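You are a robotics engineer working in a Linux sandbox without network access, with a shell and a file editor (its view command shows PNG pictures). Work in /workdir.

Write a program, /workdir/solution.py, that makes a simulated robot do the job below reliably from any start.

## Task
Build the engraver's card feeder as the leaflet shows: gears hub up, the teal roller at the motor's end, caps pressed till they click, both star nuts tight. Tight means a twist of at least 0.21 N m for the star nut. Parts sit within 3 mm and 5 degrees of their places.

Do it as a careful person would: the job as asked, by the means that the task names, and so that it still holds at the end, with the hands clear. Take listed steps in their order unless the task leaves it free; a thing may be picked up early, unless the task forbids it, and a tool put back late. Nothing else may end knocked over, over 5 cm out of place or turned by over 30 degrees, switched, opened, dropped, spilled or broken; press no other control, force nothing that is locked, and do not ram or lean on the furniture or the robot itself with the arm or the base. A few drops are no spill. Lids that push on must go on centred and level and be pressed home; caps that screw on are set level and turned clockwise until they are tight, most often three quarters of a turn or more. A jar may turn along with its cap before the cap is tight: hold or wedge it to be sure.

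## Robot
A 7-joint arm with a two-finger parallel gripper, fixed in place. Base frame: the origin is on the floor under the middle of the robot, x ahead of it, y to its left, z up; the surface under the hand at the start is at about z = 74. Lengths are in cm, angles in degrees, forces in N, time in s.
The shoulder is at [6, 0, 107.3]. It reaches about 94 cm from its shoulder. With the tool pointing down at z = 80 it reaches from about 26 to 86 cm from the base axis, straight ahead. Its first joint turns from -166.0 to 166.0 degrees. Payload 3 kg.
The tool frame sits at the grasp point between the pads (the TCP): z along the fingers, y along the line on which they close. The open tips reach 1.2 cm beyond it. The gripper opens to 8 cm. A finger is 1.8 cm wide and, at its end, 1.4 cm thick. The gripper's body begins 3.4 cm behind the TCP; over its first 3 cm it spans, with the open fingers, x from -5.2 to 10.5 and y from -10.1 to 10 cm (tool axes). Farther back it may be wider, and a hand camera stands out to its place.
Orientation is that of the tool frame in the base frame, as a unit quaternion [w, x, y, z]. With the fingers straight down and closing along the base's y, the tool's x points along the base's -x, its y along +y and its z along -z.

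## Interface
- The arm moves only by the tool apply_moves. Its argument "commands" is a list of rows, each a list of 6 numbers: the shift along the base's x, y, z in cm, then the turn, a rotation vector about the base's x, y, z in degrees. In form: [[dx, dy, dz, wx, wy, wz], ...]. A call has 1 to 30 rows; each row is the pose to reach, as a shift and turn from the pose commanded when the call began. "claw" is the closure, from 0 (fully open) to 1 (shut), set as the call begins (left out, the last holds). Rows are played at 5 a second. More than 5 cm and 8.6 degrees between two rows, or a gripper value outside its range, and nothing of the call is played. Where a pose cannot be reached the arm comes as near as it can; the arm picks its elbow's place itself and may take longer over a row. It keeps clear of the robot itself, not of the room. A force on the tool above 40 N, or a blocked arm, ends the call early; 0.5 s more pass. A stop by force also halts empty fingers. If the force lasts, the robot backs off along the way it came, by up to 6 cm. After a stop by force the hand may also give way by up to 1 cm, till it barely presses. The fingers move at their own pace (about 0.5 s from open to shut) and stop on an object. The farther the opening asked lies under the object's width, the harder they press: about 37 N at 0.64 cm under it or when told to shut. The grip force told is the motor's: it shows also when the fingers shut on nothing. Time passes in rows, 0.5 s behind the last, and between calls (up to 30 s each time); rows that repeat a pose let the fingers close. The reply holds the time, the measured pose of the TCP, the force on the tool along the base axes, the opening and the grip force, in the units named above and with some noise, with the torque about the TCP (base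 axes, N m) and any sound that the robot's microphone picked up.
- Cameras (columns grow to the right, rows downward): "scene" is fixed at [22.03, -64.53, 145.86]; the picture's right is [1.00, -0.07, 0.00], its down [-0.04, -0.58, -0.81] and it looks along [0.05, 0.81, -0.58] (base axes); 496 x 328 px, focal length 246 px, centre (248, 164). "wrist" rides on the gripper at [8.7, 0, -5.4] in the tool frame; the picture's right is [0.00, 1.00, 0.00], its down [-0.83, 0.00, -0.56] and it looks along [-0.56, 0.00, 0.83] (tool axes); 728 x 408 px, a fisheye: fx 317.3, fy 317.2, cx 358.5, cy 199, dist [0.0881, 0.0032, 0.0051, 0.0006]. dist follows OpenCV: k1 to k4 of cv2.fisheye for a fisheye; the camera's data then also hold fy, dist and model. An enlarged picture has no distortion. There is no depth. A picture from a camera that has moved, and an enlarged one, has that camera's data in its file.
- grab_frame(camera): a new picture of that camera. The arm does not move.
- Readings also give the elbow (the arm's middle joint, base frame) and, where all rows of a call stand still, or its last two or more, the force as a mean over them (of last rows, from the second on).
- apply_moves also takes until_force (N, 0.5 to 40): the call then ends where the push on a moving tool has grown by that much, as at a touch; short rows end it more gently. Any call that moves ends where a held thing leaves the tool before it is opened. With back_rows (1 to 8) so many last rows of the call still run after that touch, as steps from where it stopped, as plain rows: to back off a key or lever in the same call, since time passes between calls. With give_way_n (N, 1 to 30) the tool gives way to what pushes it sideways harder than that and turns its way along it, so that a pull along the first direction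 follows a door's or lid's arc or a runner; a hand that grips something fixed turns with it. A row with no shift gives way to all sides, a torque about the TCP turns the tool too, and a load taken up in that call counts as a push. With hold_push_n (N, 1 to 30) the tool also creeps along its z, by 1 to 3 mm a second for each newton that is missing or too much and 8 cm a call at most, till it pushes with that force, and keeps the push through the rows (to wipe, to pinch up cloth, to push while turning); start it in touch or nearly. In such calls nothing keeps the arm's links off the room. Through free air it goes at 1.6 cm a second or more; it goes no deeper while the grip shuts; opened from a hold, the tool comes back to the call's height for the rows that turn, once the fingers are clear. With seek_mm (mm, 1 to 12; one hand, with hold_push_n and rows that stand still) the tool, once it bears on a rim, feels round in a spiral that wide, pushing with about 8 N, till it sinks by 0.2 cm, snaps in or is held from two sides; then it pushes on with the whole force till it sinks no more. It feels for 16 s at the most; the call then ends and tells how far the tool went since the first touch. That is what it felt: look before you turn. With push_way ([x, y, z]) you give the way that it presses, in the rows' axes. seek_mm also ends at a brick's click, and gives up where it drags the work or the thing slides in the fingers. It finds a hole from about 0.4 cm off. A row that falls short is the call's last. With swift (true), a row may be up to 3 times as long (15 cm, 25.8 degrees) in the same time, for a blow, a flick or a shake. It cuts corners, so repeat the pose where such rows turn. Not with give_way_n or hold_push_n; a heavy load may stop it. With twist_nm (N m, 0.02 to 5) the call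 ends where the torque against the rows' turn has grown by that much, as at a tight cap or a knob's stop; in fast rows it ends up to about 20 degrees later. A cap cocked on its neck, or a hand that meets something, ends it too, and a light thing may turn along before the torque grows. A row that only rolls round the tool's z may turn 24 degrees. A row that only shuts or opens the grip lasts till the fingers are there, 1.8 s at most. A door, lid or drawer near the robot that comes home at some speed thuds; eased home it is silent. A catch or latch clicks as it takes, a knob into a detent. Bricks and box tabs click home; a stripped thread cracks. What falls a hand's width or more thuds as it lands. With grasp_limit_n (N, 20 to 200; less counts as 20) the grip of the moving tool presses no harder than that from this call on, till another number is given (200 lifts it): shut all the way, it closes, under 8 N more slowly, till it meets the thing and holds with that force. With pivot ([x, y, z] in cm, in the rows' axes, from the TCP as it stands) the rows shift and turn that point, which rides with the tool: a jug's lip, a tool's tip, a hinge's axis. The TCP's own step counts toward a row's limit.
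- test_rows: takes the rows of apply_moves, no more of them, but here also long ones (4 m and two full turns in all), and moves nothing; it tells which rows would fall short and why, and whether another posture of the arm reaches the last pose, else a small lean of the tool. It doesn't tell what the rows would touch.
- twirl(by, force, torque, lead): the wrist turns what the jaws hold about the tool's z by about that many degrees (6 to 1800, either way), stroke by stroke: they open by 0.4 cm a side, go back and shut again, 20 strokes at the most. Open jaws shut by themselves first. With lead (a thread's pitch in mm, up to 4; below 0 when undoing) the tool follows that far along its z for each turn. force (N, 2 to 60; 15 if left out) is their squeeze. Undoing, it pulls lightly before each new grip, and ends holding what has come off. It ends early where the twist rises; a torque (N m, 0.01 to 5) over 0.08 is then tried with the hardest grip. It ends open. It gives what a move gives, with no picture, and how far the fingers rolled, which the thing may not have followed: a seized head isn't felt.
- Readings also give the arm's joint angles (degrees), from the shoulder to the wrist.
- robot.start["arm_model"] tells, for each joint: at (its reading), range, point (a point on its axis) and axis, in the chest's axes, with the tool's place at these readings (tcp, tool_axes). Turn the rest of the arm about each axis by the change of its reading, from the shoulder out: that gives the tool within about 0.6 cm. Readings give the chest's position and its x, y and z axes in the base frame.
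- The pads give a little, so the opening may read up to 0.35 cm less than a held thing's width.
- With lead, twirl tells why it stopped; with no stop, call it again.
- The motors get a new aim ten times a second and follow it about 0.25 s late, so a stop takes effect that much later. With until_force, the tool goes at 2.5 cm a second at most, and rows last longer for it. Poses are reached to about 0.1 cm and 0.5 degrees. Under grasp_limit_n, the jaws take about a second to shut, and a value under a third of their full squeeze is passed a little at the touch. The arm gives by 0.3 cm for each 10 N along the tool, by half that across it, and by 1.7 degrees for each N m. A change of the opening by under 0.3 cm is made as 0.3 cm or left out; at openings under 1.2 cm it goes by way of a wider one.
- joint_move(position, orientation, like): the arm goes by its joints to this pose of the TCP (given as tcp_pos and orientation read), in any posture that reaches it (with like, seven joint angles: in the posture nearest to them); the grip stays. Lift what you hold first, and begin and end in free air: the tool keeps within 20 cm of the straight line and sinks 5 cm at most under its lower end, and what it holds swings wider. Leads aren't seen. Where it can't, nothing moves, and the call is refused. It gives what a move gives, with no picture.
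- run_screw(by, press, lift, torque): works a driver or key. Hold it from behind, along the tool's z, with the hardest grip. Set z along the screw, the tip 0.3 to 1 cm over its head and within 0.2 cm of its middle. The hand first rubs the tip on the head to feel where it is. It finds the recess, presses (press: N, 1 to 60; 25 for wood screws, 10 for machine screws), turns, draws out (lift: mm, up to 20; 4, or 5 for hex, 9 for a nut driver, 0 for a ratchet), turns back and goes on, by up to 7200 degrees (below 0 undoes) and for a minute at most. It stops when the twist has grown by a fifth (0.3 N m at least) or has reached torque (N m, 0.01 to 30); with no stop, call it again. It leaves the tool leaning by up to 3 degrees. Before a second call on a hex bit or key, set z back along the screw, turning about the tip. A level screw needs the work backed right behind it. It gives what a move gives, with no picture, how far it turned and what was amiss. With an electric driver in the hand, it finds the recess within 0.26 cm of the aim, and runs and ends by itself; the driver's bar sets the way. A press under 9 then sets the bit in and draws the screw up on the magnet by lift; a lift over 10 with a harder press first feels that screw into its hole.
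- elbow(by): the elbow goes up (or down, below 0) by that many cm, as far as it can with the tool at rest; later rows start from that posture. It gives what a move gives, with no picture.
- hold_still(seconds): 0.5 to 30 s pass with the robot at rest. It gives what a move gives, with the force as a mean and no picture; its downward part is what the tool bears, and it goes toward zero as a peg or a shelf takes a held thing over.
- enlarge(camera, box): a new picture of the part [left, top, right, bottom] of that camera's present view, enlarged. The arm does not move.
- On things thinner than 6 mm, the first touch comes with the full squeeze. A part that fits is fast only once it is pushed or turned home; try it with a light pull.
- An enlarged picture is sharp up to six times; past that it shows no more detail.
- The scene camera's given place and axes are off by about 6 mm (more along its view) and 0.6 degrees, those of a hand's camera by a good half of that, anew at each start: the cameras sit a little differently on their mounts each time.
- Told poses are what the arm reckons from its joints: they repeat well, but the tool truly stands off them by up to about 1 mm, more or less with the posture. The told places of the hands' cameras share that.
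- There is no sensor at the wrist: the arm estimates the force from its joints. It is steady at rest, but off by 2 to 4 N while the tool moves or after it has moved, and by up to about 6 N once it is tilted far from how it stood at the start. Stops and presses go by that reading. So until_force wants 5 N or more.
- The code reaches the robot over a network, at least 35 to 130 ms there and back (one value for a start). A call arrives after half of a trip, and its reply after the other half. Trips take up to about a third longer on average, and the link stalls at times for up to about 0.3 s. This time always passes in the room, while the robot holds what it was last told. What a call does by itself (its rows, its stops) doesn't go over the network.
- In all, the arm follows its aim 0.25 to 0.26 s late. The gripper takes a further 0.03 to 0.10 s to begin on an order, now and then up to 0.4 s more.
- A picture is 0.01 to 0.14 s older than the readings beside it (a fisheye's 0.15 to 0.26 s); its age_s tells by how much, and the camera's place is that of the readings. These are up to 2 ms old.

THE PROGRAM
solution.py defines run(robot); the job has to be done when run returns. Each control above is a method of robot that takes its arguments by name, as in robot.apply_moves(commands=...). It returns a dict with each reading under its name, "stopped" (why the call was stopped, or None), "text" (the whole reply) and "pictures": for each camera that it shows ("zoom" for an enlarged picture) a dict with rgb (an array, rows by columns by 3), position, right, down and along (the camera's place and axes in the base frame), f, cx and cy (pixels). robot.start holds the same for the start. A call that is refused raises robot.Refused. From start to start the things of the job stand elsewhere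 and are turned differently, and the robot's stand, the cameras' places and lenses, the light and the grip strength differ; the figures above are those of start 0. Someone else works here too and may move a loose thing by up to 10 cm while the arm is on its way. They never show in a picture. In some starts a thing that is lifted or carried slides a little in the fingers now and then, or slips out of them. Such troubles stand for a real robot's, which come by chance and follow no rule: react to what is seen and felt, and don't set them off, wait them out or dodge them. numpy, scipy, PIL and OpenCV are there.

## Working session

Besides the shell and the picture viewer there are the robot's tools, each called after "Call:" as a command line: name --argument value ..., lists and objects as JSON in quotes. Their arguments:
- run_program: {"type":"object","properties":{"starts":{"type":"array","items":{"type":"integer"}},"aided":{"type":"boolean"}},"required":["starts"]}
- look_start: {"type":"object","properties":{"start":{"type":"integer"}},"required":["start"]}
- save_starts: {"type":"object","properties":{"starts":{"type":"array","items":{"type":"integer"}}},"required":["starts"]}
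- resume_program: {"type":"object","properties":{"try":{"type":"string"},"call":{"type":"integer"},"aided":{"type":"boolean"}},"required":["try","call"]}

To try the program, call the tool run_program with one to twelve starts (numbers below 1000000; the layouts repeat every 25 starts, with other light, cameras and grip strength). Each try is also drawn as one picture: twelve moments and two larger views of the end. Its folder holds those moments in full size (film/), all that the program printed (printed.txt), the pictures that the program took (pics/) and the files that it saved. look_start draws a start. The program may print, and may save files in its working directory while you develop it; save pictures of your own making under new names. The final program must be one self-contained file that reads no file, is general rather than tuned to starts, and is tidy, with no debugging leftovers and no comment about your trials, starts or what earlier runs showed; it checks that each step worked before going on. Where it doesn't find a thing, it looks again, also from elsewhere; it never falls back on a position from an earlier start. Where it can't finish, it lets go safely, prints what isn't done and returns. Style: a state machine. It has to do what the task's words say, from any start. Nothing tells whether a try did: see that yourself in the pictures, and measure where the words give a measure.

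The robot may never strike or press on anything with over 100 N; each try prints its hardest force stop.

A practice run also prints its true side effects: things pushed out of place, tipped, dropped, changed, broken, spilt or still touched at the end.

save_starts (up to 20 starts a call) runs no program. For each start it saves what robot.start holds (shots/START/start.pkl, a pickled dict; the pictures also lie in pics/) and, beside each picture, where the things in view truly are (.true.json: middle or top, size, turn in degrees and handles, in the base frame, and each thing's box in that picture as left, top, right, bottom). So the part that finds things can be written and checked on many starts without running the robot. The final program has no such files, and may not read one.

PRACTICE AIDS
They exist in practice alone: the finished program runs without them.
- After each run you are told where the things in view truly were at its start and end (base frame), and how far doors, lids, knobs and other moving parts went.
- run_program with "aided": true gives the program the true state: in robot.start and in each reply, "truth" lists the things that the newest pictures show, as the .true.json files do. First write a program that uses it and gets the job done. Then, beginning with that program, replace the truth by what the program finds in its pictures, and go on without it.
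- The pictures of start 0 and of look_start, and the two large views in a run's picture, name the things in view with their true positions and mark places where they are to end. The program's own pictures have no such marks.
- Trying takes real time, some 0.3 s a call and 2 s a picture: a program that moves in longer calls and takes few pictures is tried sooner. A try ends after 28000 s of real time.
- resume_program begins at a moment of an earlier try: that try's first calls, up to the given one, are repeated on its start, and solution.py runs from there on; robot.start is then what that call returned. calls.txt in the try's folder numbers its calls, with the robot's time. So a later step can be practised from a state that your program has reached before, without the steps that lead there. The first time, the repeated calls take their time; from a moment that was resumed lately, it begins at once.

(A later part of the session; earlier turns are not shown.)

```bash
cd /workdir && cat build.sh && wc -l src/*.py && ls runs | tail -5
```

```text
#!/bin/bash
# ./build.sh            -> clean solution.py ;  ./build.sh dev ["python line" ...] -> with dev patch
cd /workdir
python3 - "$@" <<'P'
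import sys
parts=[open(f'src/{n}.py').read().strip('\n') for n in ('a_geom','b_vision','c_arm','d_main')]
s='\n\n\n'.join(parts)+'\n'
if len(sys.argv)>1:
    s+=open('tmp/dev.py').read()
    for a in sys.argv[2:]:
        if '@' in a and '=' not in a:
            import pickle
            run,call=a.split('@'); f=open(f'runs/{run}/snaps.pkl','rb'); ds=[]
            try:
                while True: ds.append(pickle.load(f))
            except EOFError: pass
            d=[d for d in ds if d['call']==int(call)][0]; print('resume at',d['state'],d['call'],'done',d['done'])
            s+=f"_RESUME='{pickle.dumps(d).hex()}'\n"
        elif a.endswith('.py'): s+=open(a).read()
        else: s+=a+'\n'
compile(s,'solution.py','exec'); open('solution.py','w').write(s)
P
  335 src/a_geom.py
  481 src/b_vision.py
  507 src/c_arm.py
  489 src/d_main.py
 1812 total
039_start3
039_start5
039_start6
039_start7
039_start9
```

```bash
cd /workdir && ./build.sh && cp -r src tmp/src_v7 && cat src/d_main.py
```

```text
# ---------------------------------------------------------------- the job

CARRY_HEIGHT = 3.0       # of a carried part over the table
FREE_Z = 108.0           # from here up the hand is clear of everything
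SURVEY_Z = 118.0
SWEEPS = ((38, 0), (50, 12), (38, -12))     # radius of the hand's arc, and shift of its stops along it
CHASSIS_VIEWS = ((-60, 10), (0, 28), (70, 10), (150, 20))     # twist and pitch of the hand
NUT_LEAD = 1.25          # mm
PATIENCE = 20            # visits to one state for one part


class State(Enum):
    SURVEY = auto()      # find the chassis and the leaflet
    CALIBRATE = auto()   # find the camera's error on its mount, then the loose parts
    CHOOSE = auto()      # pick the part for the next step of the leaflet
    SEARCH = auto()      # look for a part that is not where it was
    LOCATE = auto()      # look at the part from close by
    DRAG = auto()        # draw a part that has fallen beside something into the open
    GRASP = auto()
    CARRY = auto()
    SET_DOWN = auto()    # put the part back on the table, upright, to take it anew
    ALIGN = auto()       # measure the chassis and the held part from over the pin
    THREAD = auto()      # lower the part onto its pin
    SCREW = auto()       # run a star nut down its thread
    RELEASE = auto()
    CHECK = auto()       # see how the part sits
    PRESS = auto()       # click a cap home, or push down a part that sticks
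    TIGHTEN = auto()     # give a star nut its last twist
    FINISH = auto()


class Builder:
    def __init__(self, robot):
        self.arm, self.bench = Arm(robot), Bench()
        self.todo = leaflet_jobs()
        self.views = []                          # of the last sweep over the table
        self.leaflet_view = None
        self.part = None                         # the part in work, as it was last seen
        self.hold = self.target = None           # its pose in the hand, and where that is to take it
        self.last_place = None                   # where a missing part was last known to be
        self.yaw_before_twist = None
        self.visits = Counter()                  # to each state, since the last part was fitted
        self.searches = 0                        # for the part in work, with no clue to its place

    @property
    def job(self):
        return self.todo[0]

    def run(self):
        state = State.SURVEY
        while state is not State.FINISH:
            state = self.step(state)
        self.finish()

    def step(self, state):
        self.visits[state] += 1
        if self.visits[state] > PATIENCE:
            print(f"Giving up: the step '{state.name.lower()}' keeps failing.")
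            return State.FINISH
        try:
            return getattr(self, state.name.lower())()
        except self.arm.robot.Refused:
            return state

    # ---- moving and looking

    def travel(self, target, opening=None):
        """Takes the tool to the target, over whatever is in the way. Tells whether it got there."""
        arm = self.arm
        held = self.hold.solids(sway=10) if self.hold else []
        solids = fingers(round(max(opening or 0, arm.opening), 1)).solids + HAND_BODY + held
        options = {} if opening is None else {"claw": 1 - opening / FULL_OPENING}
        for retry in (False, True):
            self.straighten_elbow(30 if arm.tool[2, 3] > FREE_Z - 12 else 65)
            corners = self.bench.route(arm.aim, drawn_in(target), solids, low=self.hold is not None, level=retry)
            if arm.follow(in_steps(corners, 2.2 if self.hold else 4.5), **options):
                return True
            if self.hold and arm.empty():
                break
            self.rise_to(arm.tool[2, 3] + 2)
        return False

    def straighten_elbow(self, limit):
        if self.arm.elbow_swing() > limit:
            self.rise_to(FREE_Z)
            self.arm.straighten()

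    def rise_to(self, z):
        if z > self.arm.aim[2, 3]:
            self.arm.move(raised(self.arm.aim, z - self.arm.aim[2, 3]), 1.5 if self.hold else 3.0)

    def rise_over_chassis(self):
        self.rise_to(TABLE_Z + POST_TOP + 1.7 + TIP)

    def sweep(self, number):
        """Takes a wide picture of the table and one of its far side from each of six places."""
        radius, offset = SWEEPS[number % len(SWEEPS)]
        azimuths = np.arange(-45, 106, 30) + offset
        if azimuth_of(place_of(self.arm.tool)) > azimuths.mean():
            azimuths = azimuths[::-1]
        self.rise_to(FREE_Z)
        self.views = []
        for azimuth in azimuths:
            self.travel(hand(polar(radius, azimuth, SURVEY_Z), azimuth), FULL_OPENING)
            self.views.append(self.arm.look([polar(r, azimuth, TABLE_Z) for r in (radius - 6, 93)]))
            self.views.append(self.arm.look([polar(r, azimuth + aside, TABLE_Z) for r in (48, 92) for aside in (-16, 16)]))

    def take_stock(self, views, middle, half, sought=None):
        """Puts what these views show in place of what was thought to lie there, and gives what they show.

        The sought kind of part is found even if it has tipped over, or has fallen onto the chassis or the deck.
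        """
        bench = self.bench
        found = []
        for view in views:
            view.screens += bench.fixtures() + bench.on_chassis()
            area = (middle, half) if len(views) == 1 else view.area()
            found += find_small_parts(view, bench.table, *area, lambda shape, at: shape is sought and bench.open_table(at))
        wanted = [job.shape for job in self.todo]
        plates = [find_plate(views, bench.table, shape, middle, half + 10, shape is sought) for shape in PLATES if shape in wanted]
        found = distinct(thing for thing in found if not thing.tipped() or bench.open_table(thing.middle()))
        found += [thing for thing in plates if thing]

        def outdated(thing):
            if thing.shape in PLATES:
                return any(other.shape is thing.shape for other in found)
            in_area = np.abs(thing.pose[:2, 3] - middle[:2]).max() < half - 3
            in_view = in_area and any(view.sees(thing.skin()).mean() > 0.9 for view in views)
            return in_view or any(apart(thing.pose, other.pose) < 1.5 for other in found)

        kept = [thing for thing in bench.loose if not outdated(thing)]
        if sought in SMALL_PARTS and sum(thing.shape is sought and thing.score > 0.75 for thing in kept + found) < wanted.count(sought):
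            fallen = []
            for base in [bench.chassis] + [thing for thing in kept + found + bench.on_chassis() if thing.shape is DECK]:
                fallen += find_on_top(best_view(views, base), bench.table, middle, half, sought, base)
            found += sorted(distinct(fallen), key=bench.sought_in_vain)[:1]
        bench.loose = [thing for thing in kept if not outdated(thing)] + found
        return found

    def still_holding(self):
        if not self.arm.empty():
            return True
        self.hold, self.last_place = None, place_of(self.arm.tool)
        return False

    def measure_hold(self):
        """Updates how the part sits between the jaws. Tells whether it was seen well."""
        arm, hold = self.arm, self.hold
        view = arm.look(Thing(hold.shape, arm.tool @ hold.local).skin())
        fit = fit_held(view, hold.shape, arm.tool @ hold.local)
        seen = fit.score > (0.83 - 0.03 * self.visits[State.GRASP] if hold.shape in PLATES else 0.55)
        if seen:
            hold.local = inverse(arm.tool) @ fit.pose
        return seen

    def measure_chassis(self, screens=()):
        """Updates the chassis' pose from where the hand is. Tells whether it was seen well."""
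        bench = self.bench
        view = self.arm.look(bench.chassis.skin(), bench.on_chassis() + list(screens))
        level = upright((*bench.chassis.pose[:2, 3], TABLE_Z), yaw_of(bench.chassis.pose))
        spread = (1, 1, 0.05, 0.1, 0.1, 3)
        fit = view.fit(CHASSIS, level, spread, 0.15)
        if fit.score < 0.6:
            fit = fit_flat(view, CHASSIS, level, spread)
        if fit.score >= 0.6:
            bench.chassis.pose = fit.pose
        return fit.score >= 0.6

    def find_chassis_again(self):
        bench, arm = self.bench, self.arm
        middle = place_of(bench.chassis.pose)
        self.travel(arm.aimed(middle, 36, azimuth_of(middle), 15))
        view = arm.look(middle + ring(24, 0)[0], [bench.leaflet])
        found = find_chassis([view])
        if found:
            bench.chassis = found[0]

    # ---- finding the way about

    def survey(self):
        bench, attempt = self.bench, self.visits[State.SURVEY]
        self.sweep(attempt - 1)
        found = find_chassis(self.views[::2])
        if found is None:
            return State.SURVEY
        bench.chassis, bench.table = found
        spot = spot_leaflet(self.views[::2], bench.table, place_of(bench.chassis.pose))
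        azimuth = azimuth_of(place_of(spot.pose))
        self.travel(hand(polar(42, azimuth, SURVEY_Z), azimuth, -15))
        self.leaflet_view = self.arm.look(mapped(spot.pose, [(x, y, 0) for x in (-4, 30) for y in (-26, 26)]), [bench.chassis])
        bench.leaflet = fit_leaflet(self.leaflet_view, spot.pose)
        return State.CALIBRATE if bench.leaflet.score > 0.7 - 0.1 * attempt else State.SURVEY

    def calibrate(self):
        bench, arm = self.bench, self.arm
        views, fits = [], []
        for twist, pitch in CHASSIS_VIEWS:
            middle = mapped(bench.chassis.pose, (0, 0, 2.5))
            self.travel(arm.aimed(middle, 30, azimuth_of(middle) + twist, pitch))
            view = arm.look(bench.chassis.skin())
            fit = fit_flat(view, CHASSIS, bench.chassis.pose, (1, 1, 0.5, 0.5, 0.5, 5))
            if fit.score > 0.7:
                views.append(view)
                fits.append(fit)
        if len(fits) < 3:
            return State.SURVEY
        arm.mount_error, bench.chassis.pose = solve_mount_error(views, fits)
        for view in self.views + [self.leaflet_view]:
            view.pose = view.told @ arm.mount_error
        bench.leaflet = fit_leaflet(self.leaflet_view, bench.leaflet.pose)
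        self.take_stock(self.views, *WORK_AREA)
        bench.outline, bench.bare = map_table(self.views, bench.table)
        plates = [thing for shape in PLATES for thing in bench.loose if thing.shape is shape]
        if len(plates) == 2:
            side = np.sign(mapped(inverse(plates[0].pose), place_of(plates[1].pose))[1])
            bench.rest = Thing(REST, upright((*plates[0].pose[:2, 3], TABLE_Z), yaw_of(plates[0].pose) + 90 - 90 * side))
        return State.CHOOSE

    # ---- fetching a part

    def choose(self):
        if not self.todo:
            return State.FINISH
        bench = self.bench

        def rank(thing):
            out_of_the_way = thing.skin()[:, 2].min() < TABLE_Z + 0.7
            doubt = max(0.0, 0.85 - thing.score) + 0.05 * thing.tipped()
            return bench.sought_in_vain(thing), out_of_the_way, doubt, apart(thing.pose, bench.chassis.pose)

        parts = sorted((thing for thing in bench.loose if thing.shape is self.job.shape), key=rank)
        self.part = next((thing for thing in parts if bench.grasps(thing) or bench.drag_way(thing)), None)
        return State.LOCATE if self.part else State.SEARCH

    def search(self):
        """Looks where the part was lost, and then by turns at the chassis and over the whole table."""
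        if self.last_place is not None:
            self.look_around(self.last_place, 22)
            self.last_place = None
            return State.CHOOSE
        self.searches += 1
        if self.searches > 4 * len(SWEEPS):
            print(f"Giving up: no {self.job.shape.name} is to be found where the hand can take it.")
            return State.FINISH
        if self.searches % 2:
            self.look_around(place_of(self.bench.chassis.pose), 15, *CHASSIS_VIEWS[self.searches // 2 % len(CHASSIS_VIEWS)])
        else:
            self.sweep(self.searches // 2)
            self.take_stock(self.views, *WORK_AREA, self.job.shape)
        return State.CHOOSE

    def look_around(self, place, half, twist=0, pitch=10):
        middle = np.r_[place[:2], TABLE_Z]
        self.rise_over_chassis()
        self.travel(self.arm.aimed(middle, 34, azimuth_of(middle) + twist, pitch), FULL_OPENING)
        self.take_stock([self.arm.look(middle + ring(half, 0)[0])], middle, half, self.job.shape)

    def clear_view(self, preferred):
        """The preferred tool pose, or another one if something hides the part in work from there."""
        arm, middle, things = self.arm, self.part.middle(), self.bench.fixtures() + self.bench.on_chassis()
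        points = self.part.skin() + (0, 0, 0.15)
        others = [arm.aimed(middle, 26, azimuth_of(middle) + twist, pitch) for twist in (0, 60, -60, 120) for pitch in (30, 15)]
        return min([preferred, *filter(reachable, others)],
                   key=lambda tool: max(0.08, screened(place_of(tool @ arm.mount), points, things).mean()))

    def locate(self):
        bench, shape, middle = self.bench, self.job.shape, self.part.middle()
        grasp = bench.best_grasp(self.job, self.part)
        if grasp is None:
            grasp = hand(middle + (0, 0, 4), azimuth_of(middle))
        tool, half = (raised(grasp, 17), 13) if shape in PLATES else (self.clear_view(raised(grasp, 8)), 6)
        self.travel(tool, FULL_OPENING)
        found = self.take_stock([self.arm.look(middle + ring(half, 0)[0])], middle, half + 3, shape)
        bench.loose = [thing for thing in bench.loose if thing is not self.part]
        found = [thing for thing in found if thing.shape is shape]
        if not found:
            bench.blanks.append(self.part.pose)
            bench.misses.append(grasp)
            if self.part.tipped() or self.part.score < 0.8:
                return State.CHOOSE
            self.last_place = middle
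            return State.SEARCH
        self.part = min(found, key=lambda thing: apart(thing.pose, self.part.pose) + 40 * max(0.0, 0.85 - thing.score))
        return State.GRASP if np.linalg.norm(self.part.middle() - middle) < 3 else State.LOCATE

    def drag(self):
        arm, way = self.arm, self.bench.drag_way(self.part)
        if way is None:
            return State.CHOOSE
        above = self.travel(raised(way[0], CARRY_HEIGHT), drag_opening(self.part.shape))
        if above and arm.move(raised(way[0], 0.8), 0.8, until_force=12) and not arm.move(raised(way[0], -0.6), 0.1, until_force=6):
            level = [raised(p, arm.aim[2, 3] - p[2, 3]) for p in way]
            arm.follow(in_steps(level, 0.6), hold_push_n=10, push_way=[0, 0, -1])
        self.last_place = place_of(way[-1])
        return State.SEARCH

    def grasp(self):
        bench, arm = self.bench, self.arm
        grasp = bench.best_grasp(self.job, self.part)
        if grasp is None:
            return State.DRAG
        planned = hold_in(grasp, self.part)
        if self.travel(raised(grasp, CARRY_HEIGHT), planned.gap()) and arm.move(grasp, 0.8, until_force=12):
            arm.jaws(0)
            self.hold = hold_in(arm.tool, self.part)
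            # The jaws do not feel it if a long part has been moved along its length.
            if planned.fits(arm.opening) and (self.part.shape not in PLATES or self.measure_hold()):
                bench.loose.remove(self.part)
                self.rise_to(arm.aim[2, 3] + CARRY_HEIGHT)
                return State.CARRY
            self.hold = None
            arm.jaws(planned.gap())
        bench.misses.append(grasp)
        self.rise_to(grasp[2, 3] + CARRY_HEIGHT)
        return State.LOCATE

    def hover(self):
        """The tool pose that holds the part over its pin and over all the others."""
        z = self.bench.chassis.pose[2, 3] + max(self.job.pin_top + 1.8, POST_TOP + 0.8)
        return self.hold.tool_for(raised(self.target, z - self.target[2, 3]))

    def carry(self):
        if not self.still_holding():
            return State.SEARCH
        self.target = self.bench.placing(self.job, self.hold)
        if self.target is None:
            return State.SET_DOWN
        tool = self.hover()
        if self.job.shape in PLATES:
            tool = raised(tool @ pose((0, 7, 0)), 3)
        self.travel(tool)
        return State.ALIGN if self.still_holding() else State.SEARCH

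    def set_down(self):
        bench, arm, hold = self.bench, self.arm, self.hold
        tool = bench.parking(hold, place_of(arm.tool))
        if tool is None:
            return State.FINISH
        arrived = self.travel(raised(tool, CARRY_HEIGHT))
        if not self.still_holding():
            return State.SEARCH
        if not arrived:
            return State.SET_DOWN
        arm.move(tool, 0.4, until_force=6)
        arm.jaws(hold.gap())
        middle = Thing(hold.shape, arm.tool @ hold.local).middle()
        self.hold, self.last_place = None, middle
        self.rise_to(arm.aim[2, 3] + CARRY_HEIGHT + 1)
        return State.SEARCH

    # ---- fitting it

    def align(self):
        bench, arm, job = self.bench, self.arm, self.job
        chassis_seen = self.measure_chassis([Thing(job.shape, arm.tool @ self.hold.local)])
        hold_seen = self.measure_hold()
        if not self.still_holding():
            return State.CHECK
        if not hold_seen:
            return State.CARRY if self.visits[State.ALIGN] % 2 else State.SET_DOWN
        if not chassis_seen:
            self.find_chassis_again()
            return State.CARRY
        self.target = bench.placing(job, self.hold, heading_of(arm.tool))
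        if self.target is None:
            return State.SET_DOWN
        turned = np.linalg.norm(step_to(arm.tool, self.hover())[3:]) > 20
        return State.CARRY if turned and self.visits[State.ALIGN] < 4 else State.THREAD

    def thread(self):
        arm, job = self.arm, self.job
        end = self.hold.tool_for(self.target)
        at_tip = raised(end, self.bench.chassis.pose[2, 3] + job.pin_top - self.target[2, 3])
        entered = False
        if self.travel(self.hover()) and arm.move(raised(at_tip, 0.4), 1.5, until_force=12):
            entered = arm.lower(raised(at_tip, -0.45), 0.15)
        if not self.still_holding():
            return State.CHECK
        if not entered:
            self.rise_to(self.hover()[2, 3])
            return State.CARRY
        if job.shape in (CAP, STAR_NUT):
            arm.move(raised(end, 0.1), 0.15, until_force=8)
        else:
            arm.lower(raised(end, 0.1), 0.4)
        self.part = Thing(job.shape, arm.tool @ self.hold.local)
        return State.SCREW if job.shape is STAR_NUT and abs(self.hold.local[0, 3]) < 0.15 else State.RELEASE

    def screw(self):
        bench, arm = self.bench, self.arm
        if self.hold is None:
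            gap = STAR_NUT.width + APPROACH_GAP
            grasp = bench.over(mapped(self.part.pose, (0, 0, STAR_NUT.grip_z)), gap, heading_of(arm.tool))
            self.travel(raised(grasp, 2), gap)
            arm.move(grasp, 0.4, until_force=10)
        self.hold = self.yaw_before_twist = None
        arm.screw_down(max(0.0, self.part.pose[2, 3] - bench.seat(self.job)[2, 3]), NUT_LEAD)
        self.rise_over_chassis()
        arm.unwind()
        return State.CHECK

    def release(self):
        self.arm.jaws(self.job.shape.width + RELEASE_GAP)
        self.hold = None
        self.rise_over_chassis()
        return State.CHECK

    def look_at_seat(self):
        """The part as it sits on its pin, or None if it is not seen there from any of three sides."""
        bench, arm, job = self.bench, self.arm, self.job
        for attempt in range(3):
            if attempt:
                point = np.r_[bench.seat(job)[:2, 3], TABLE_Z + POST_TOP + 4]
                self.travel(bench.over(point, FULL_OPENING, heading_of(arm.tool) + 100), FULL_OPENING)
                self.measure_chassis()
            seat = bench.seat(job)
            view = arm.look(np.r_[Thing(job.shape, seat).skin(), mapped(seat, ring(3, 1)[0])], bench.on_chassis() + [bench.chassis])
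            fit = fit_on_pin(view, job.shape, seat, job.pin_top - job.z)
            if fit.score > 0.55:
                return fit
        return None

    def check(self):
        bench, arm, job = self.bench, self.arm, self.job
        arm.jaws(FULL_OPENING)
        self.part = self.look_at_seat()
        if self.part is None:
            self.last_place = place_of(bench.seat(job))
            return State.SEARCH
        proud = self.part.pose[2, 3] - bench.seat(job)[2, 3] > 0.22 + 0.05 * min(self.visits[State.PRESS] + self.visits[State.SCREW], 4)
        if job.shape is STAR_NUT:
            if self.yaw_before_twist is None:
                return State.SCREW if proud else State.TIGHTEN
            followed = wrapped(self.yaw_before_twist - yaw_of(self.part.pose) - 20, 60) + 20
            if followed > 5:
                return State.SCREW if followed > 32 else State.TIGHTEN
        elif proud or job.shape is CAP and "snap" not in arm.sounds and self.visits[State.PRESS] < 3:
            return State.PRESS
        bench.fitted.append(self.todo.pop(0))
        bench.misses, bench.blanks = [], []
        self.visits, self.searches, self.yaw_before_twist = Counter(), 0, None
        arm.sounds.clear()
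        return State.CHOOSE

    def touch_top(self, opening, offset=0.0):
        """Brings the finger tips down on the part in work."""
        arm = self.arm
        tool = self.bench.over(mapped(self.part.pose, (offset, 0, self.part.shape.height)), opening, heading_of(arm.tool))
        arm.jaws(opening)
        self.travel(raised(tool, 1.5))
        arm.move(raised(tool, 0.3), 0.6, until_force=8)
        return tool

    def press(self):
        shape = self.job.shape
        if shape is CAP:
            tool = self.touch_top(0.0)
            self.arm.move(raised(tool, -1.8), 0.1, until_force=28 if self.visits[State.PRESS] == 1 else 33)
        else:
            tool = self.touch_top(0.0, 2.8 * (-1) ** self.visits[State.PRESS]) if shape in PLATES else self.touch_top(1.1)
            self.arm.lower(raised(tool, self.bench.seat(self.job)[2, 3] - self.part.pose[2, 3]), 0.2)
        self.rise_over_chassis()
        return State.CHECK

    def tighten(self):
        """Turns the tips on the nut's top under 30 N. They slide at about 0.3 N m, more than a weak grip holds."""
        arm = self.arm
        self.straighten_elbow(10)
        tool = self.touch_top(1.6)
        arm.move(raised(tool, -0.8), 0.07, until_force=8)
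        arm.follow([arm.aim] * 8, hold_push_n=30)
        arm.follow(in_steps([arm.aim, arm.aim @ pose(turn=(0, 0, 40))], 1, 2.0), hold_push_n=30)
        if arm.reply["contact_force"][2] > 22:
            self.yaw_before_twist = yaw_of(self.part.pose)
        arm.move(raised(arm.aim, 2.5), 0.8)
        self.rise_over_chassis()
        return State.CHECK

    def finish(self):
        if self.hold and self.still_holding():
            self.set_down()
        if self.hold:
            self.arm.jaws(FULL_OPENING)
        self.rise_to(TABLE_Z + 20)
        print("Not done: " + ", ".join(map(str, self.todo)) + "." if self.todo else "The card feeder is built.")


def run(robot):
    Builder(robot).run()
```

```bash
cd /workdir && cat src/a_geom.py
```

```text
"""Builds the engraver's card feeder in the order of its leaflet.

All seeing is done with the wrist camera: colours tell roughly where things are, and models of the
parts fitted to the edges of enlarged pictures tell exactly. Lengths are in cm, angles in degrees.
"""
from collections import Counter
from dataclasses import dataclass, field, replace
from enum import Enum, auto
from functools import cached_property, lru_cache
from itertools import product

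import cv2
import numpy as np
from scipy.optimize import least_squares
from scipy.spatial.transform import Rotation

TABLE_Z = 74.0
WORK_AREA = np.array([40.0, 20.0]), 75.0     # middle and half width


# ---------------------------------------------------------------- poses (4 x 4 matrices)

def pose(place=(0, 0, 0), turn=(0, 0, 0)):
    matrix = np.eye(4)
    matrix[:3, :3] = Rotation.from_rotvec(np.array(turn, float), degrees=True).as_matrix()
    matrix[:3, 3] = place
    return matrix


def upright(place, yaw=0.0):
    return pose(place, (0, 0, yaw))


def shifted(matrix, shift):
    return pose(shift) @ matrix


def raised(matrix, height):
    return shifted(matrix, (0, 0, height))


def inverse(matrix):
    return np.linalg.inv(matrix)


def mapped(matrix, points):
    return np.asarray(points, float) @ matrix[:3, :3].T + matrix[:3, 3]


def place_of(matrix):
    return matrix[:3, 3].copy()


def turn_of(matrix):
    return Rotation.from_matrix(matrix[:3, :3]).as_rotvec(degrees=True)


def yaw_of(matrix):
    return np.degrees(np.arctan2(matrix[1, 0], matrix[0, 0]))


def lean_of(matrix):
    return np.degrees(np.arccos(np.clip(matrix[2, 2], -1, 1)))


def apart(first, second):
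    """Distance between the origins of two poses, seen from above."""
    return np.linalg.norm(first[:2, 3] - second[:2, 3])


def wrapped(angle, period=360.0):
    return (angle + period / 2) % period - period / 2


def unit(vectors):
    return vectors / (np.linalg.norm(vectors, axis=-1, keepdims=True) + 1e-12)


# ---------------------------------------------------------------- solids and their edges

def slab_span(origin, rays, low, high):
    rays = np.where(np.abs(rays) < 1e-9, 1e-9, rays)
    first, second = (low - origin) / rays, (high - origin) / rays
    return np.minimum(first, second), np.maximum(first, second)


@dataclass(frozen=True)
class Box:
    low: tuple
    high: tuple

    def core(self):
        return self

    def span(self, origin, rays):
        """Where rays enter and leave the solid, in multiples of their length."""
        enter, leave = slab_span(origin, rays, np.array(self.low), np.array(self.high))
        return enter.max(1), leave.min(1)

    def skin(self):
        ticks = [np.linspace(a, b, int(np.ceil((b - a) / 0.6)) + 1) for a, b in zip(self.low, self.high)]
        points = np.stack(np.meshgrid(*ticks), -1).reshape(-1, 3)
        return points[((points == self.low) | (points == self.high)).any(1)]


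@dataclass(frozen=True)
class Cylinder:
    radius: float
    bottom: float
    top: float
    x: float = 0.0
    y: float = 0.0

    def core(self):
        """The largest box within it."""
        half = self.radius / np.sqrt(2)
        return Box((self.x - half, self.y - half, self.bottom), (self.x + half, self.y + half, self.top))

    def span(self, origin, rays):
        offset = origin[:2] - (self.x, self.y)
        square = (rays[:, :2] ** 2).sum(1) + 1e-12
        middle = -(rays[:, :2] @ offset) / square
        half = np.sqrt(np.maximum(middle ** 2 - (offset @ offset - self.radius ** 2) / square, 0))
        enter, leave = slab_span(origin[2], rays[:, 2], self.bottom, self.top)
        return np.maximum(enter, middle - half), np.minimum(leave, middle + half)

    def skin(self):
        heights = np.linspace(self.bottom, self.top, int(np.ceil((self.top - self.bottom) / 0.6)) + 1)
        count = int(6 + 10 * self.radius)
        return np.concatenate([ring(self.radius, z, self.x, self.y, count)[0] for z in heights])

    def sides(self, eye, spacing):
        """The two straight edges of the outline as it is seen from the eye."""
        away = eye[:2] - (self.x, self.y)
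        spread = np.arccos(min(1.0, self.radius / (np.linalg.norm(away) + 1e-9)))
        edges = []
        for angle in np.arctan2(away[1], away[0]) + np.array([-spread, spread]):
            x, y = self.x + self.radius * np.cos(angle), self.y + self.radius * np.sin(angle)
            edges.append(line((x, y, self.bottom), (x, y, self.top), spacing))
        return edges


def ring(radius, z, x=0.0, y=0.0, count=36):
    """Points on a level circle and the tangents there."""
    angle = np.arange(count) * 2 * np.pi / count
    return (np.c_[x + radius * np.cos(angle), y + radius * np.sin(angle), np.full(count, z)],
            np.c_[-np.sin(angle), np.cos(angle), np.zeros(count)])


def line(start, end, spacing=0.4):
    start, way = np.array(start, float), np.subtract(end, start)
    count = max(2, int(np.linalg.norm(way) / spacing))
    return start + np.outer((np.arange(count) + 0.5) / count, way), np.tile(unit(way), (count, 1))


def outline(corners, z, spacing=0.4):
    return [line((*a, z), (*b, z), spacing) for a, b in zip(corners, np.roll(corners, -1, 0))]


def rectangle(half_x, half_y, z):
    return outline([(-half_x, -half_y), (half_x, -half_y), (half_x, half_y), (-half_x, half_y)], z)


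def hidden(eye, points, solids):
    """Which of the points lie behind one of the solids."""
    rays = points - eye
    length = np.linalg.norm(rays, axis=1)
    behind = np.zeros(len(points), bool)
    for solid in solids:
        enter, leave = solid.span(eye, rays)
        behind |= (np.minimum(leave, 1) - np.maximum(enter, 0)) * length > 0.05
    return behind


@dataclass(eq=False)
class Shape:
    """A kind of thing. Its origin is the middle of its underside; a loose part's bore runs along z."""
    name: str
    colour: str
    height: float
    width: float                 # between the jaws
    solids: list
    creases: list                # edges that are the same from wherever they are seen
    rounds: list = field(default_factory=list)
    grip_z: float = 0.0          # height of the finger tips over the underside when it is gripped
    period: float = 0.0          # turn about z after which it looks the same; 0 if it is round
    reversible: bool = True      # either end may be up
    teeth: list = field(default_factory=list)    # edges that are smooth only in a coarse picture
    faint: float = 0.0           # share of its edges that the light may wash out when it stands upright
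    even: bool = False           # its edge points are to be spread evenly over the picture

    def edges(self, eye):
        spacing = 0.08 if self.even else 0.25
        pieces = self.creases + [side for cylinder in self.rounds for side in cylinder.sides(eye, spacing)]
        return np.concatenate([p[0] for p in pieces]), np.concatenate([p[1] for p in pieces])

    @cached_property
    def skin(self):
        return np.concatenate([solid.skin() for solid in self.solids])


@dataclass(eq=False)
class Thing:
    shape: Shape
    pose: np.ndarray
    score: float = 1.0

    def skin(self):
        return mapped(self.pose, self.shape.skin)

    def middle(self):
        return mapped(self.pose, (0, 0, self.shape.height / 2))

    def tipped(self):
        return lean_of(self.pose) > 45

    def on_its_side(self):
        return 45 < lean_of(self.pose) < 135

    def overlaps(self, other):
        """Whether this thing reaches well into the other."""
        middle, skin = (mapped(inverse(other.pose), points) for points in (self.middle(), self.skin()))
        return hidden(middle, middle + 0.7 * (skin - middle), other.shape.solids).any()


def screened(eye, points, things):
    """Which of the points lie behind one of the things."""
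    behind = np.zeros(len(points), bool)
    for thing in things:
        back = inverse(thing.pose)
        behind |= hidden(mapped(back, eye), mapped(back, points), thing.shape.solids)
    return behind


# ---------------------------------------------------------------- the kit

def gear(name, colour, radius):
    solids = [Cylinder(radius, 0, 0.9), Cylinder(0.7, 0.9, 1.3)]
    creases = [ring(0.343, 1.3), ring(0.7, 1.3, count=48), ring(0.7, 0.9, count=24), ring(0.343, 0)]
    teeth = [ring(radius + 0.03, z, count=48) for z in (0, 0.9)]
    return Shape(name, colour, 1.3, 2 * radius, solids, creases, grip_z=0.25, reversible=False, teeth=teeth, faint=0.12)


def roller(name, colour, radius, core):
    tyre = Cylinder(radius, 0.1, 2.1)
    creases = [ring(r, z) for r, z in ((0.343, 0), (core, 0), (radius, 0.1), (radius, 2.1), (core, 2.2), (0.343, 2.2))]
    return Shape(name, colour, 2.2, 2 * radius, [tyre, Cylinder(core, 0, 2.2)], creases, [tyre], 0.8)


def star_nut():
    profile = ((-22, 1.32), (-8, 1.59), (0, 1.604), (8, 1.59), (22, 1.32), (30, 1.305))
    corners = [(r * np.cos(np.radians(lobe + a)), r * np.sin(np.radians(lobe + a)))
               for lobe in range(0, 360, 60) for a, r in profile]
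    creases = outline(corners, 1.5) + [ring(0.433, 1.5), ring(0.433, 0), ring(0.8, 0)]
    solids = [Cylinder(1.61, 0.5, 1.5), Cylinder(0.8, 0, 0.5)]
    return Shape("star nut", "dark", 1.5, 3.0, solids, creases, grip_z=0.55, period=60, reversible=False,
                 teeth=outline(corners, 0.5))


def plate(name, colour, half_width, height, holes, period):
    creases = rectangle(10.195, half_width, height) + [ring(r, height, x, y, 20) for x, y, r in holes]
    solid = Box((-10.2, -half_width, 0), (10.2, half_width, height))
    return Shape(name, colour, height, 2 * half_width, [solid], creases, grip_z=-0.25, period=period)


BACK_ROW, FRONT_ROW = -0.68, -3.28
SHAFTS, IDLER_PINS, POSTS = (-5.6, 0.0, 5.6), (-2.8, 2.8), (-9.0, 9.0)    # the motor's end comes first
BACK_TOP, FRONT_TOP, IDLER_TOP, POST_TOP = 6.95, 6.57, 2.7, 8.05
MOTOR = Box((-7.6, 2.7, 1.2), (-4.1, 6.2, 4.55))


def chassis_shape():
    pins = [Cylinder(0.3, 1.2, top, x, y) for xs, y, top in
            ((SHAFTS, BACK_ROW, BACK_TOP), (SHAFTS, FRONT_ROW, FRONT_TOP), (IDLER_PINS, BACK_ROW, IDLER_TOP)) for x in xs]
    pins += [Cylinder(0.397, 2.8, POST_TOP, x, BACK_ROW) for x in POSTS]
    collars = [Cylinder(0.945, 1.2, 2.8, x, BACK_ROW) for x in POSTS]
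    solids = [Box((-10.9, -6.16, 0), (10.9, 6.16, 1.2)), MOTOR, Box((-6.6, 1.3, 1.2), (-5.2, 2.7, 2.3))]
    creases = rectangle(10.93, 6.19, 1.23) + [ring(p.radius - 0.105, p.top, p.x, p.y, 10) for p in pins]
    rounds = [Cylinder(p.radius, p.bottom + 0.3, p.top - 0.2, p.x, p.y) for p in pins]
    return Shape("chassis", "pale", POST_TOP, 12.5, solids + pins + collars, creases, rounds, period=360)


CHASSIS = chassis_shape()
DRIVE_GEAR = gear("drive gear", "pale", 1.55)
IDLER_GEAR = gear("idler gear", "green", 1.15)
DRIVE_ROLLER = roller("drive roller", "dark", 1.45, 1.07)
RED_ROLLER = roller("red roller", "red", 1.0, 0.62)
TEAL_ROLLER = roller("teal roller", "teal", 1.0, 0.62)
SLEEVE = Shape("spacer sleeve", "metal", 2.4, 1.6, [Cylinder(0.8, 0, 2.4)],
               [ring(r, z) for r in (0.453, 0.8) for z in (0, 2.4)], [Cylinder(0.8, 0, 2.4)], 1.0)
CAP = Shape("cap", "yellow", 1.4, 1.4, [Cylinder(0.7, 0, 1.2)],
            [ring(0.7, 0, count=48), ring(0.7, 1.2, count=48), ring(0.33, 0)], [Cylinder(0.7, 0, 1.2)], 0.35, reversible=False)
STAR_NUT = star_nut()
DECK = plate("deck", "navy", 2.74, 0.6, [(x, y, 0.385) for x in SHAFTS for y in (1.3, -1.3)]
             + [(x, 1.3, 0.48) for x in POSTS], 360)
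BAR = plate("bearing bar", "orange", 1.1, 0.8, [(x, 0, 0.365) for x in SHAFTS] + [(x, 0, 0.46) for x in POSTS], 180)
SMALL_PARTS = (DRIVE_GEAR, IDLER_GEAR, DRIVE_ROLLER, RED_ROLLER, TEAL_ROLLER, SLEEVE, CAP, STAR_NUT)
PLATES = (DECK, BAR)
REST = Shape("rest", "pale", 1.4, 12.6, [Box((x - 0.6, -4.7, 0), (x + 0.6, 10.7, 1.4)) for x in (-5.7, 5.7)], [])
LEAFLET = Shape("leaflet", "pale", 0.1, 42.0, [Box((0, -21, -0.1), (30, 21, 0))],
                outline([(0, -21), (30, -21), (30, 21), (0, 21)], 0, 0.6)
                + [line((2, y, 0), (25, y, 0), 1.2) for y in (-20, 20)], period=360)
LEAFLET_STANCE = pose((0.3, 0, 0.48), (0, -60, 0))    # against a level frame on the table under its lower edge


@dataclass(eq=False)
class Job:
    """One part and its seat, in the frame of the chassis."""
    shape: Shape
    x: float
    y: float
    z: float
    pin_top: float

    def __str__(self):
        where = "at the motor's end" if self.x < 0 else "at the far end" if self.x > 0 else "in the middle"
        return self.shape.name if self.shape in PLATES else f"{self.shape.name} {where}"


def leaflet_jobs():
    def row(shape, xs, y, z, pin_top):
        return [Job(shape, x, y, z, pin_top) for x in xs]

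    return (row(DRIVE_GEAR, SHAFTS, BACK_ROW, 1.3, BACK_TOP)
            + row(IDLER_GEAR, IDLER_PINS, BACK_ROW, 1.3, IDLER_TOP)
            + row(DECK, [0], (BACK_ROW + FRONT_ROW) / 2, 2.86, POST_TOP)
            + row(DRIVE_ROLLER, SHAFTS, BACK_ROW, 3.46, BACK_TOP)
            + row(SLEEVE, POSTS, BACK_ROW, 3.46, POST_TOP)
            + row(TEAL_ROLLER, SHAFTS[:1], FRONT_ROW, 3.46, FRONT_TOP)
            + row(RED_ROLLER, SHAFTS[1:], FRONT_ROW, 3.46, FRONT_TOP)
            + row(CAP, SHAFTS, FRONT_ROW, 5.76, FRONT_TOP)
            + row(BAR, [0], BACK_ROW, 5.87, POST_TOP)
            + row(STAR_NUT, POSTS, BACK_ROW, 6.69, POST_TOP))
```

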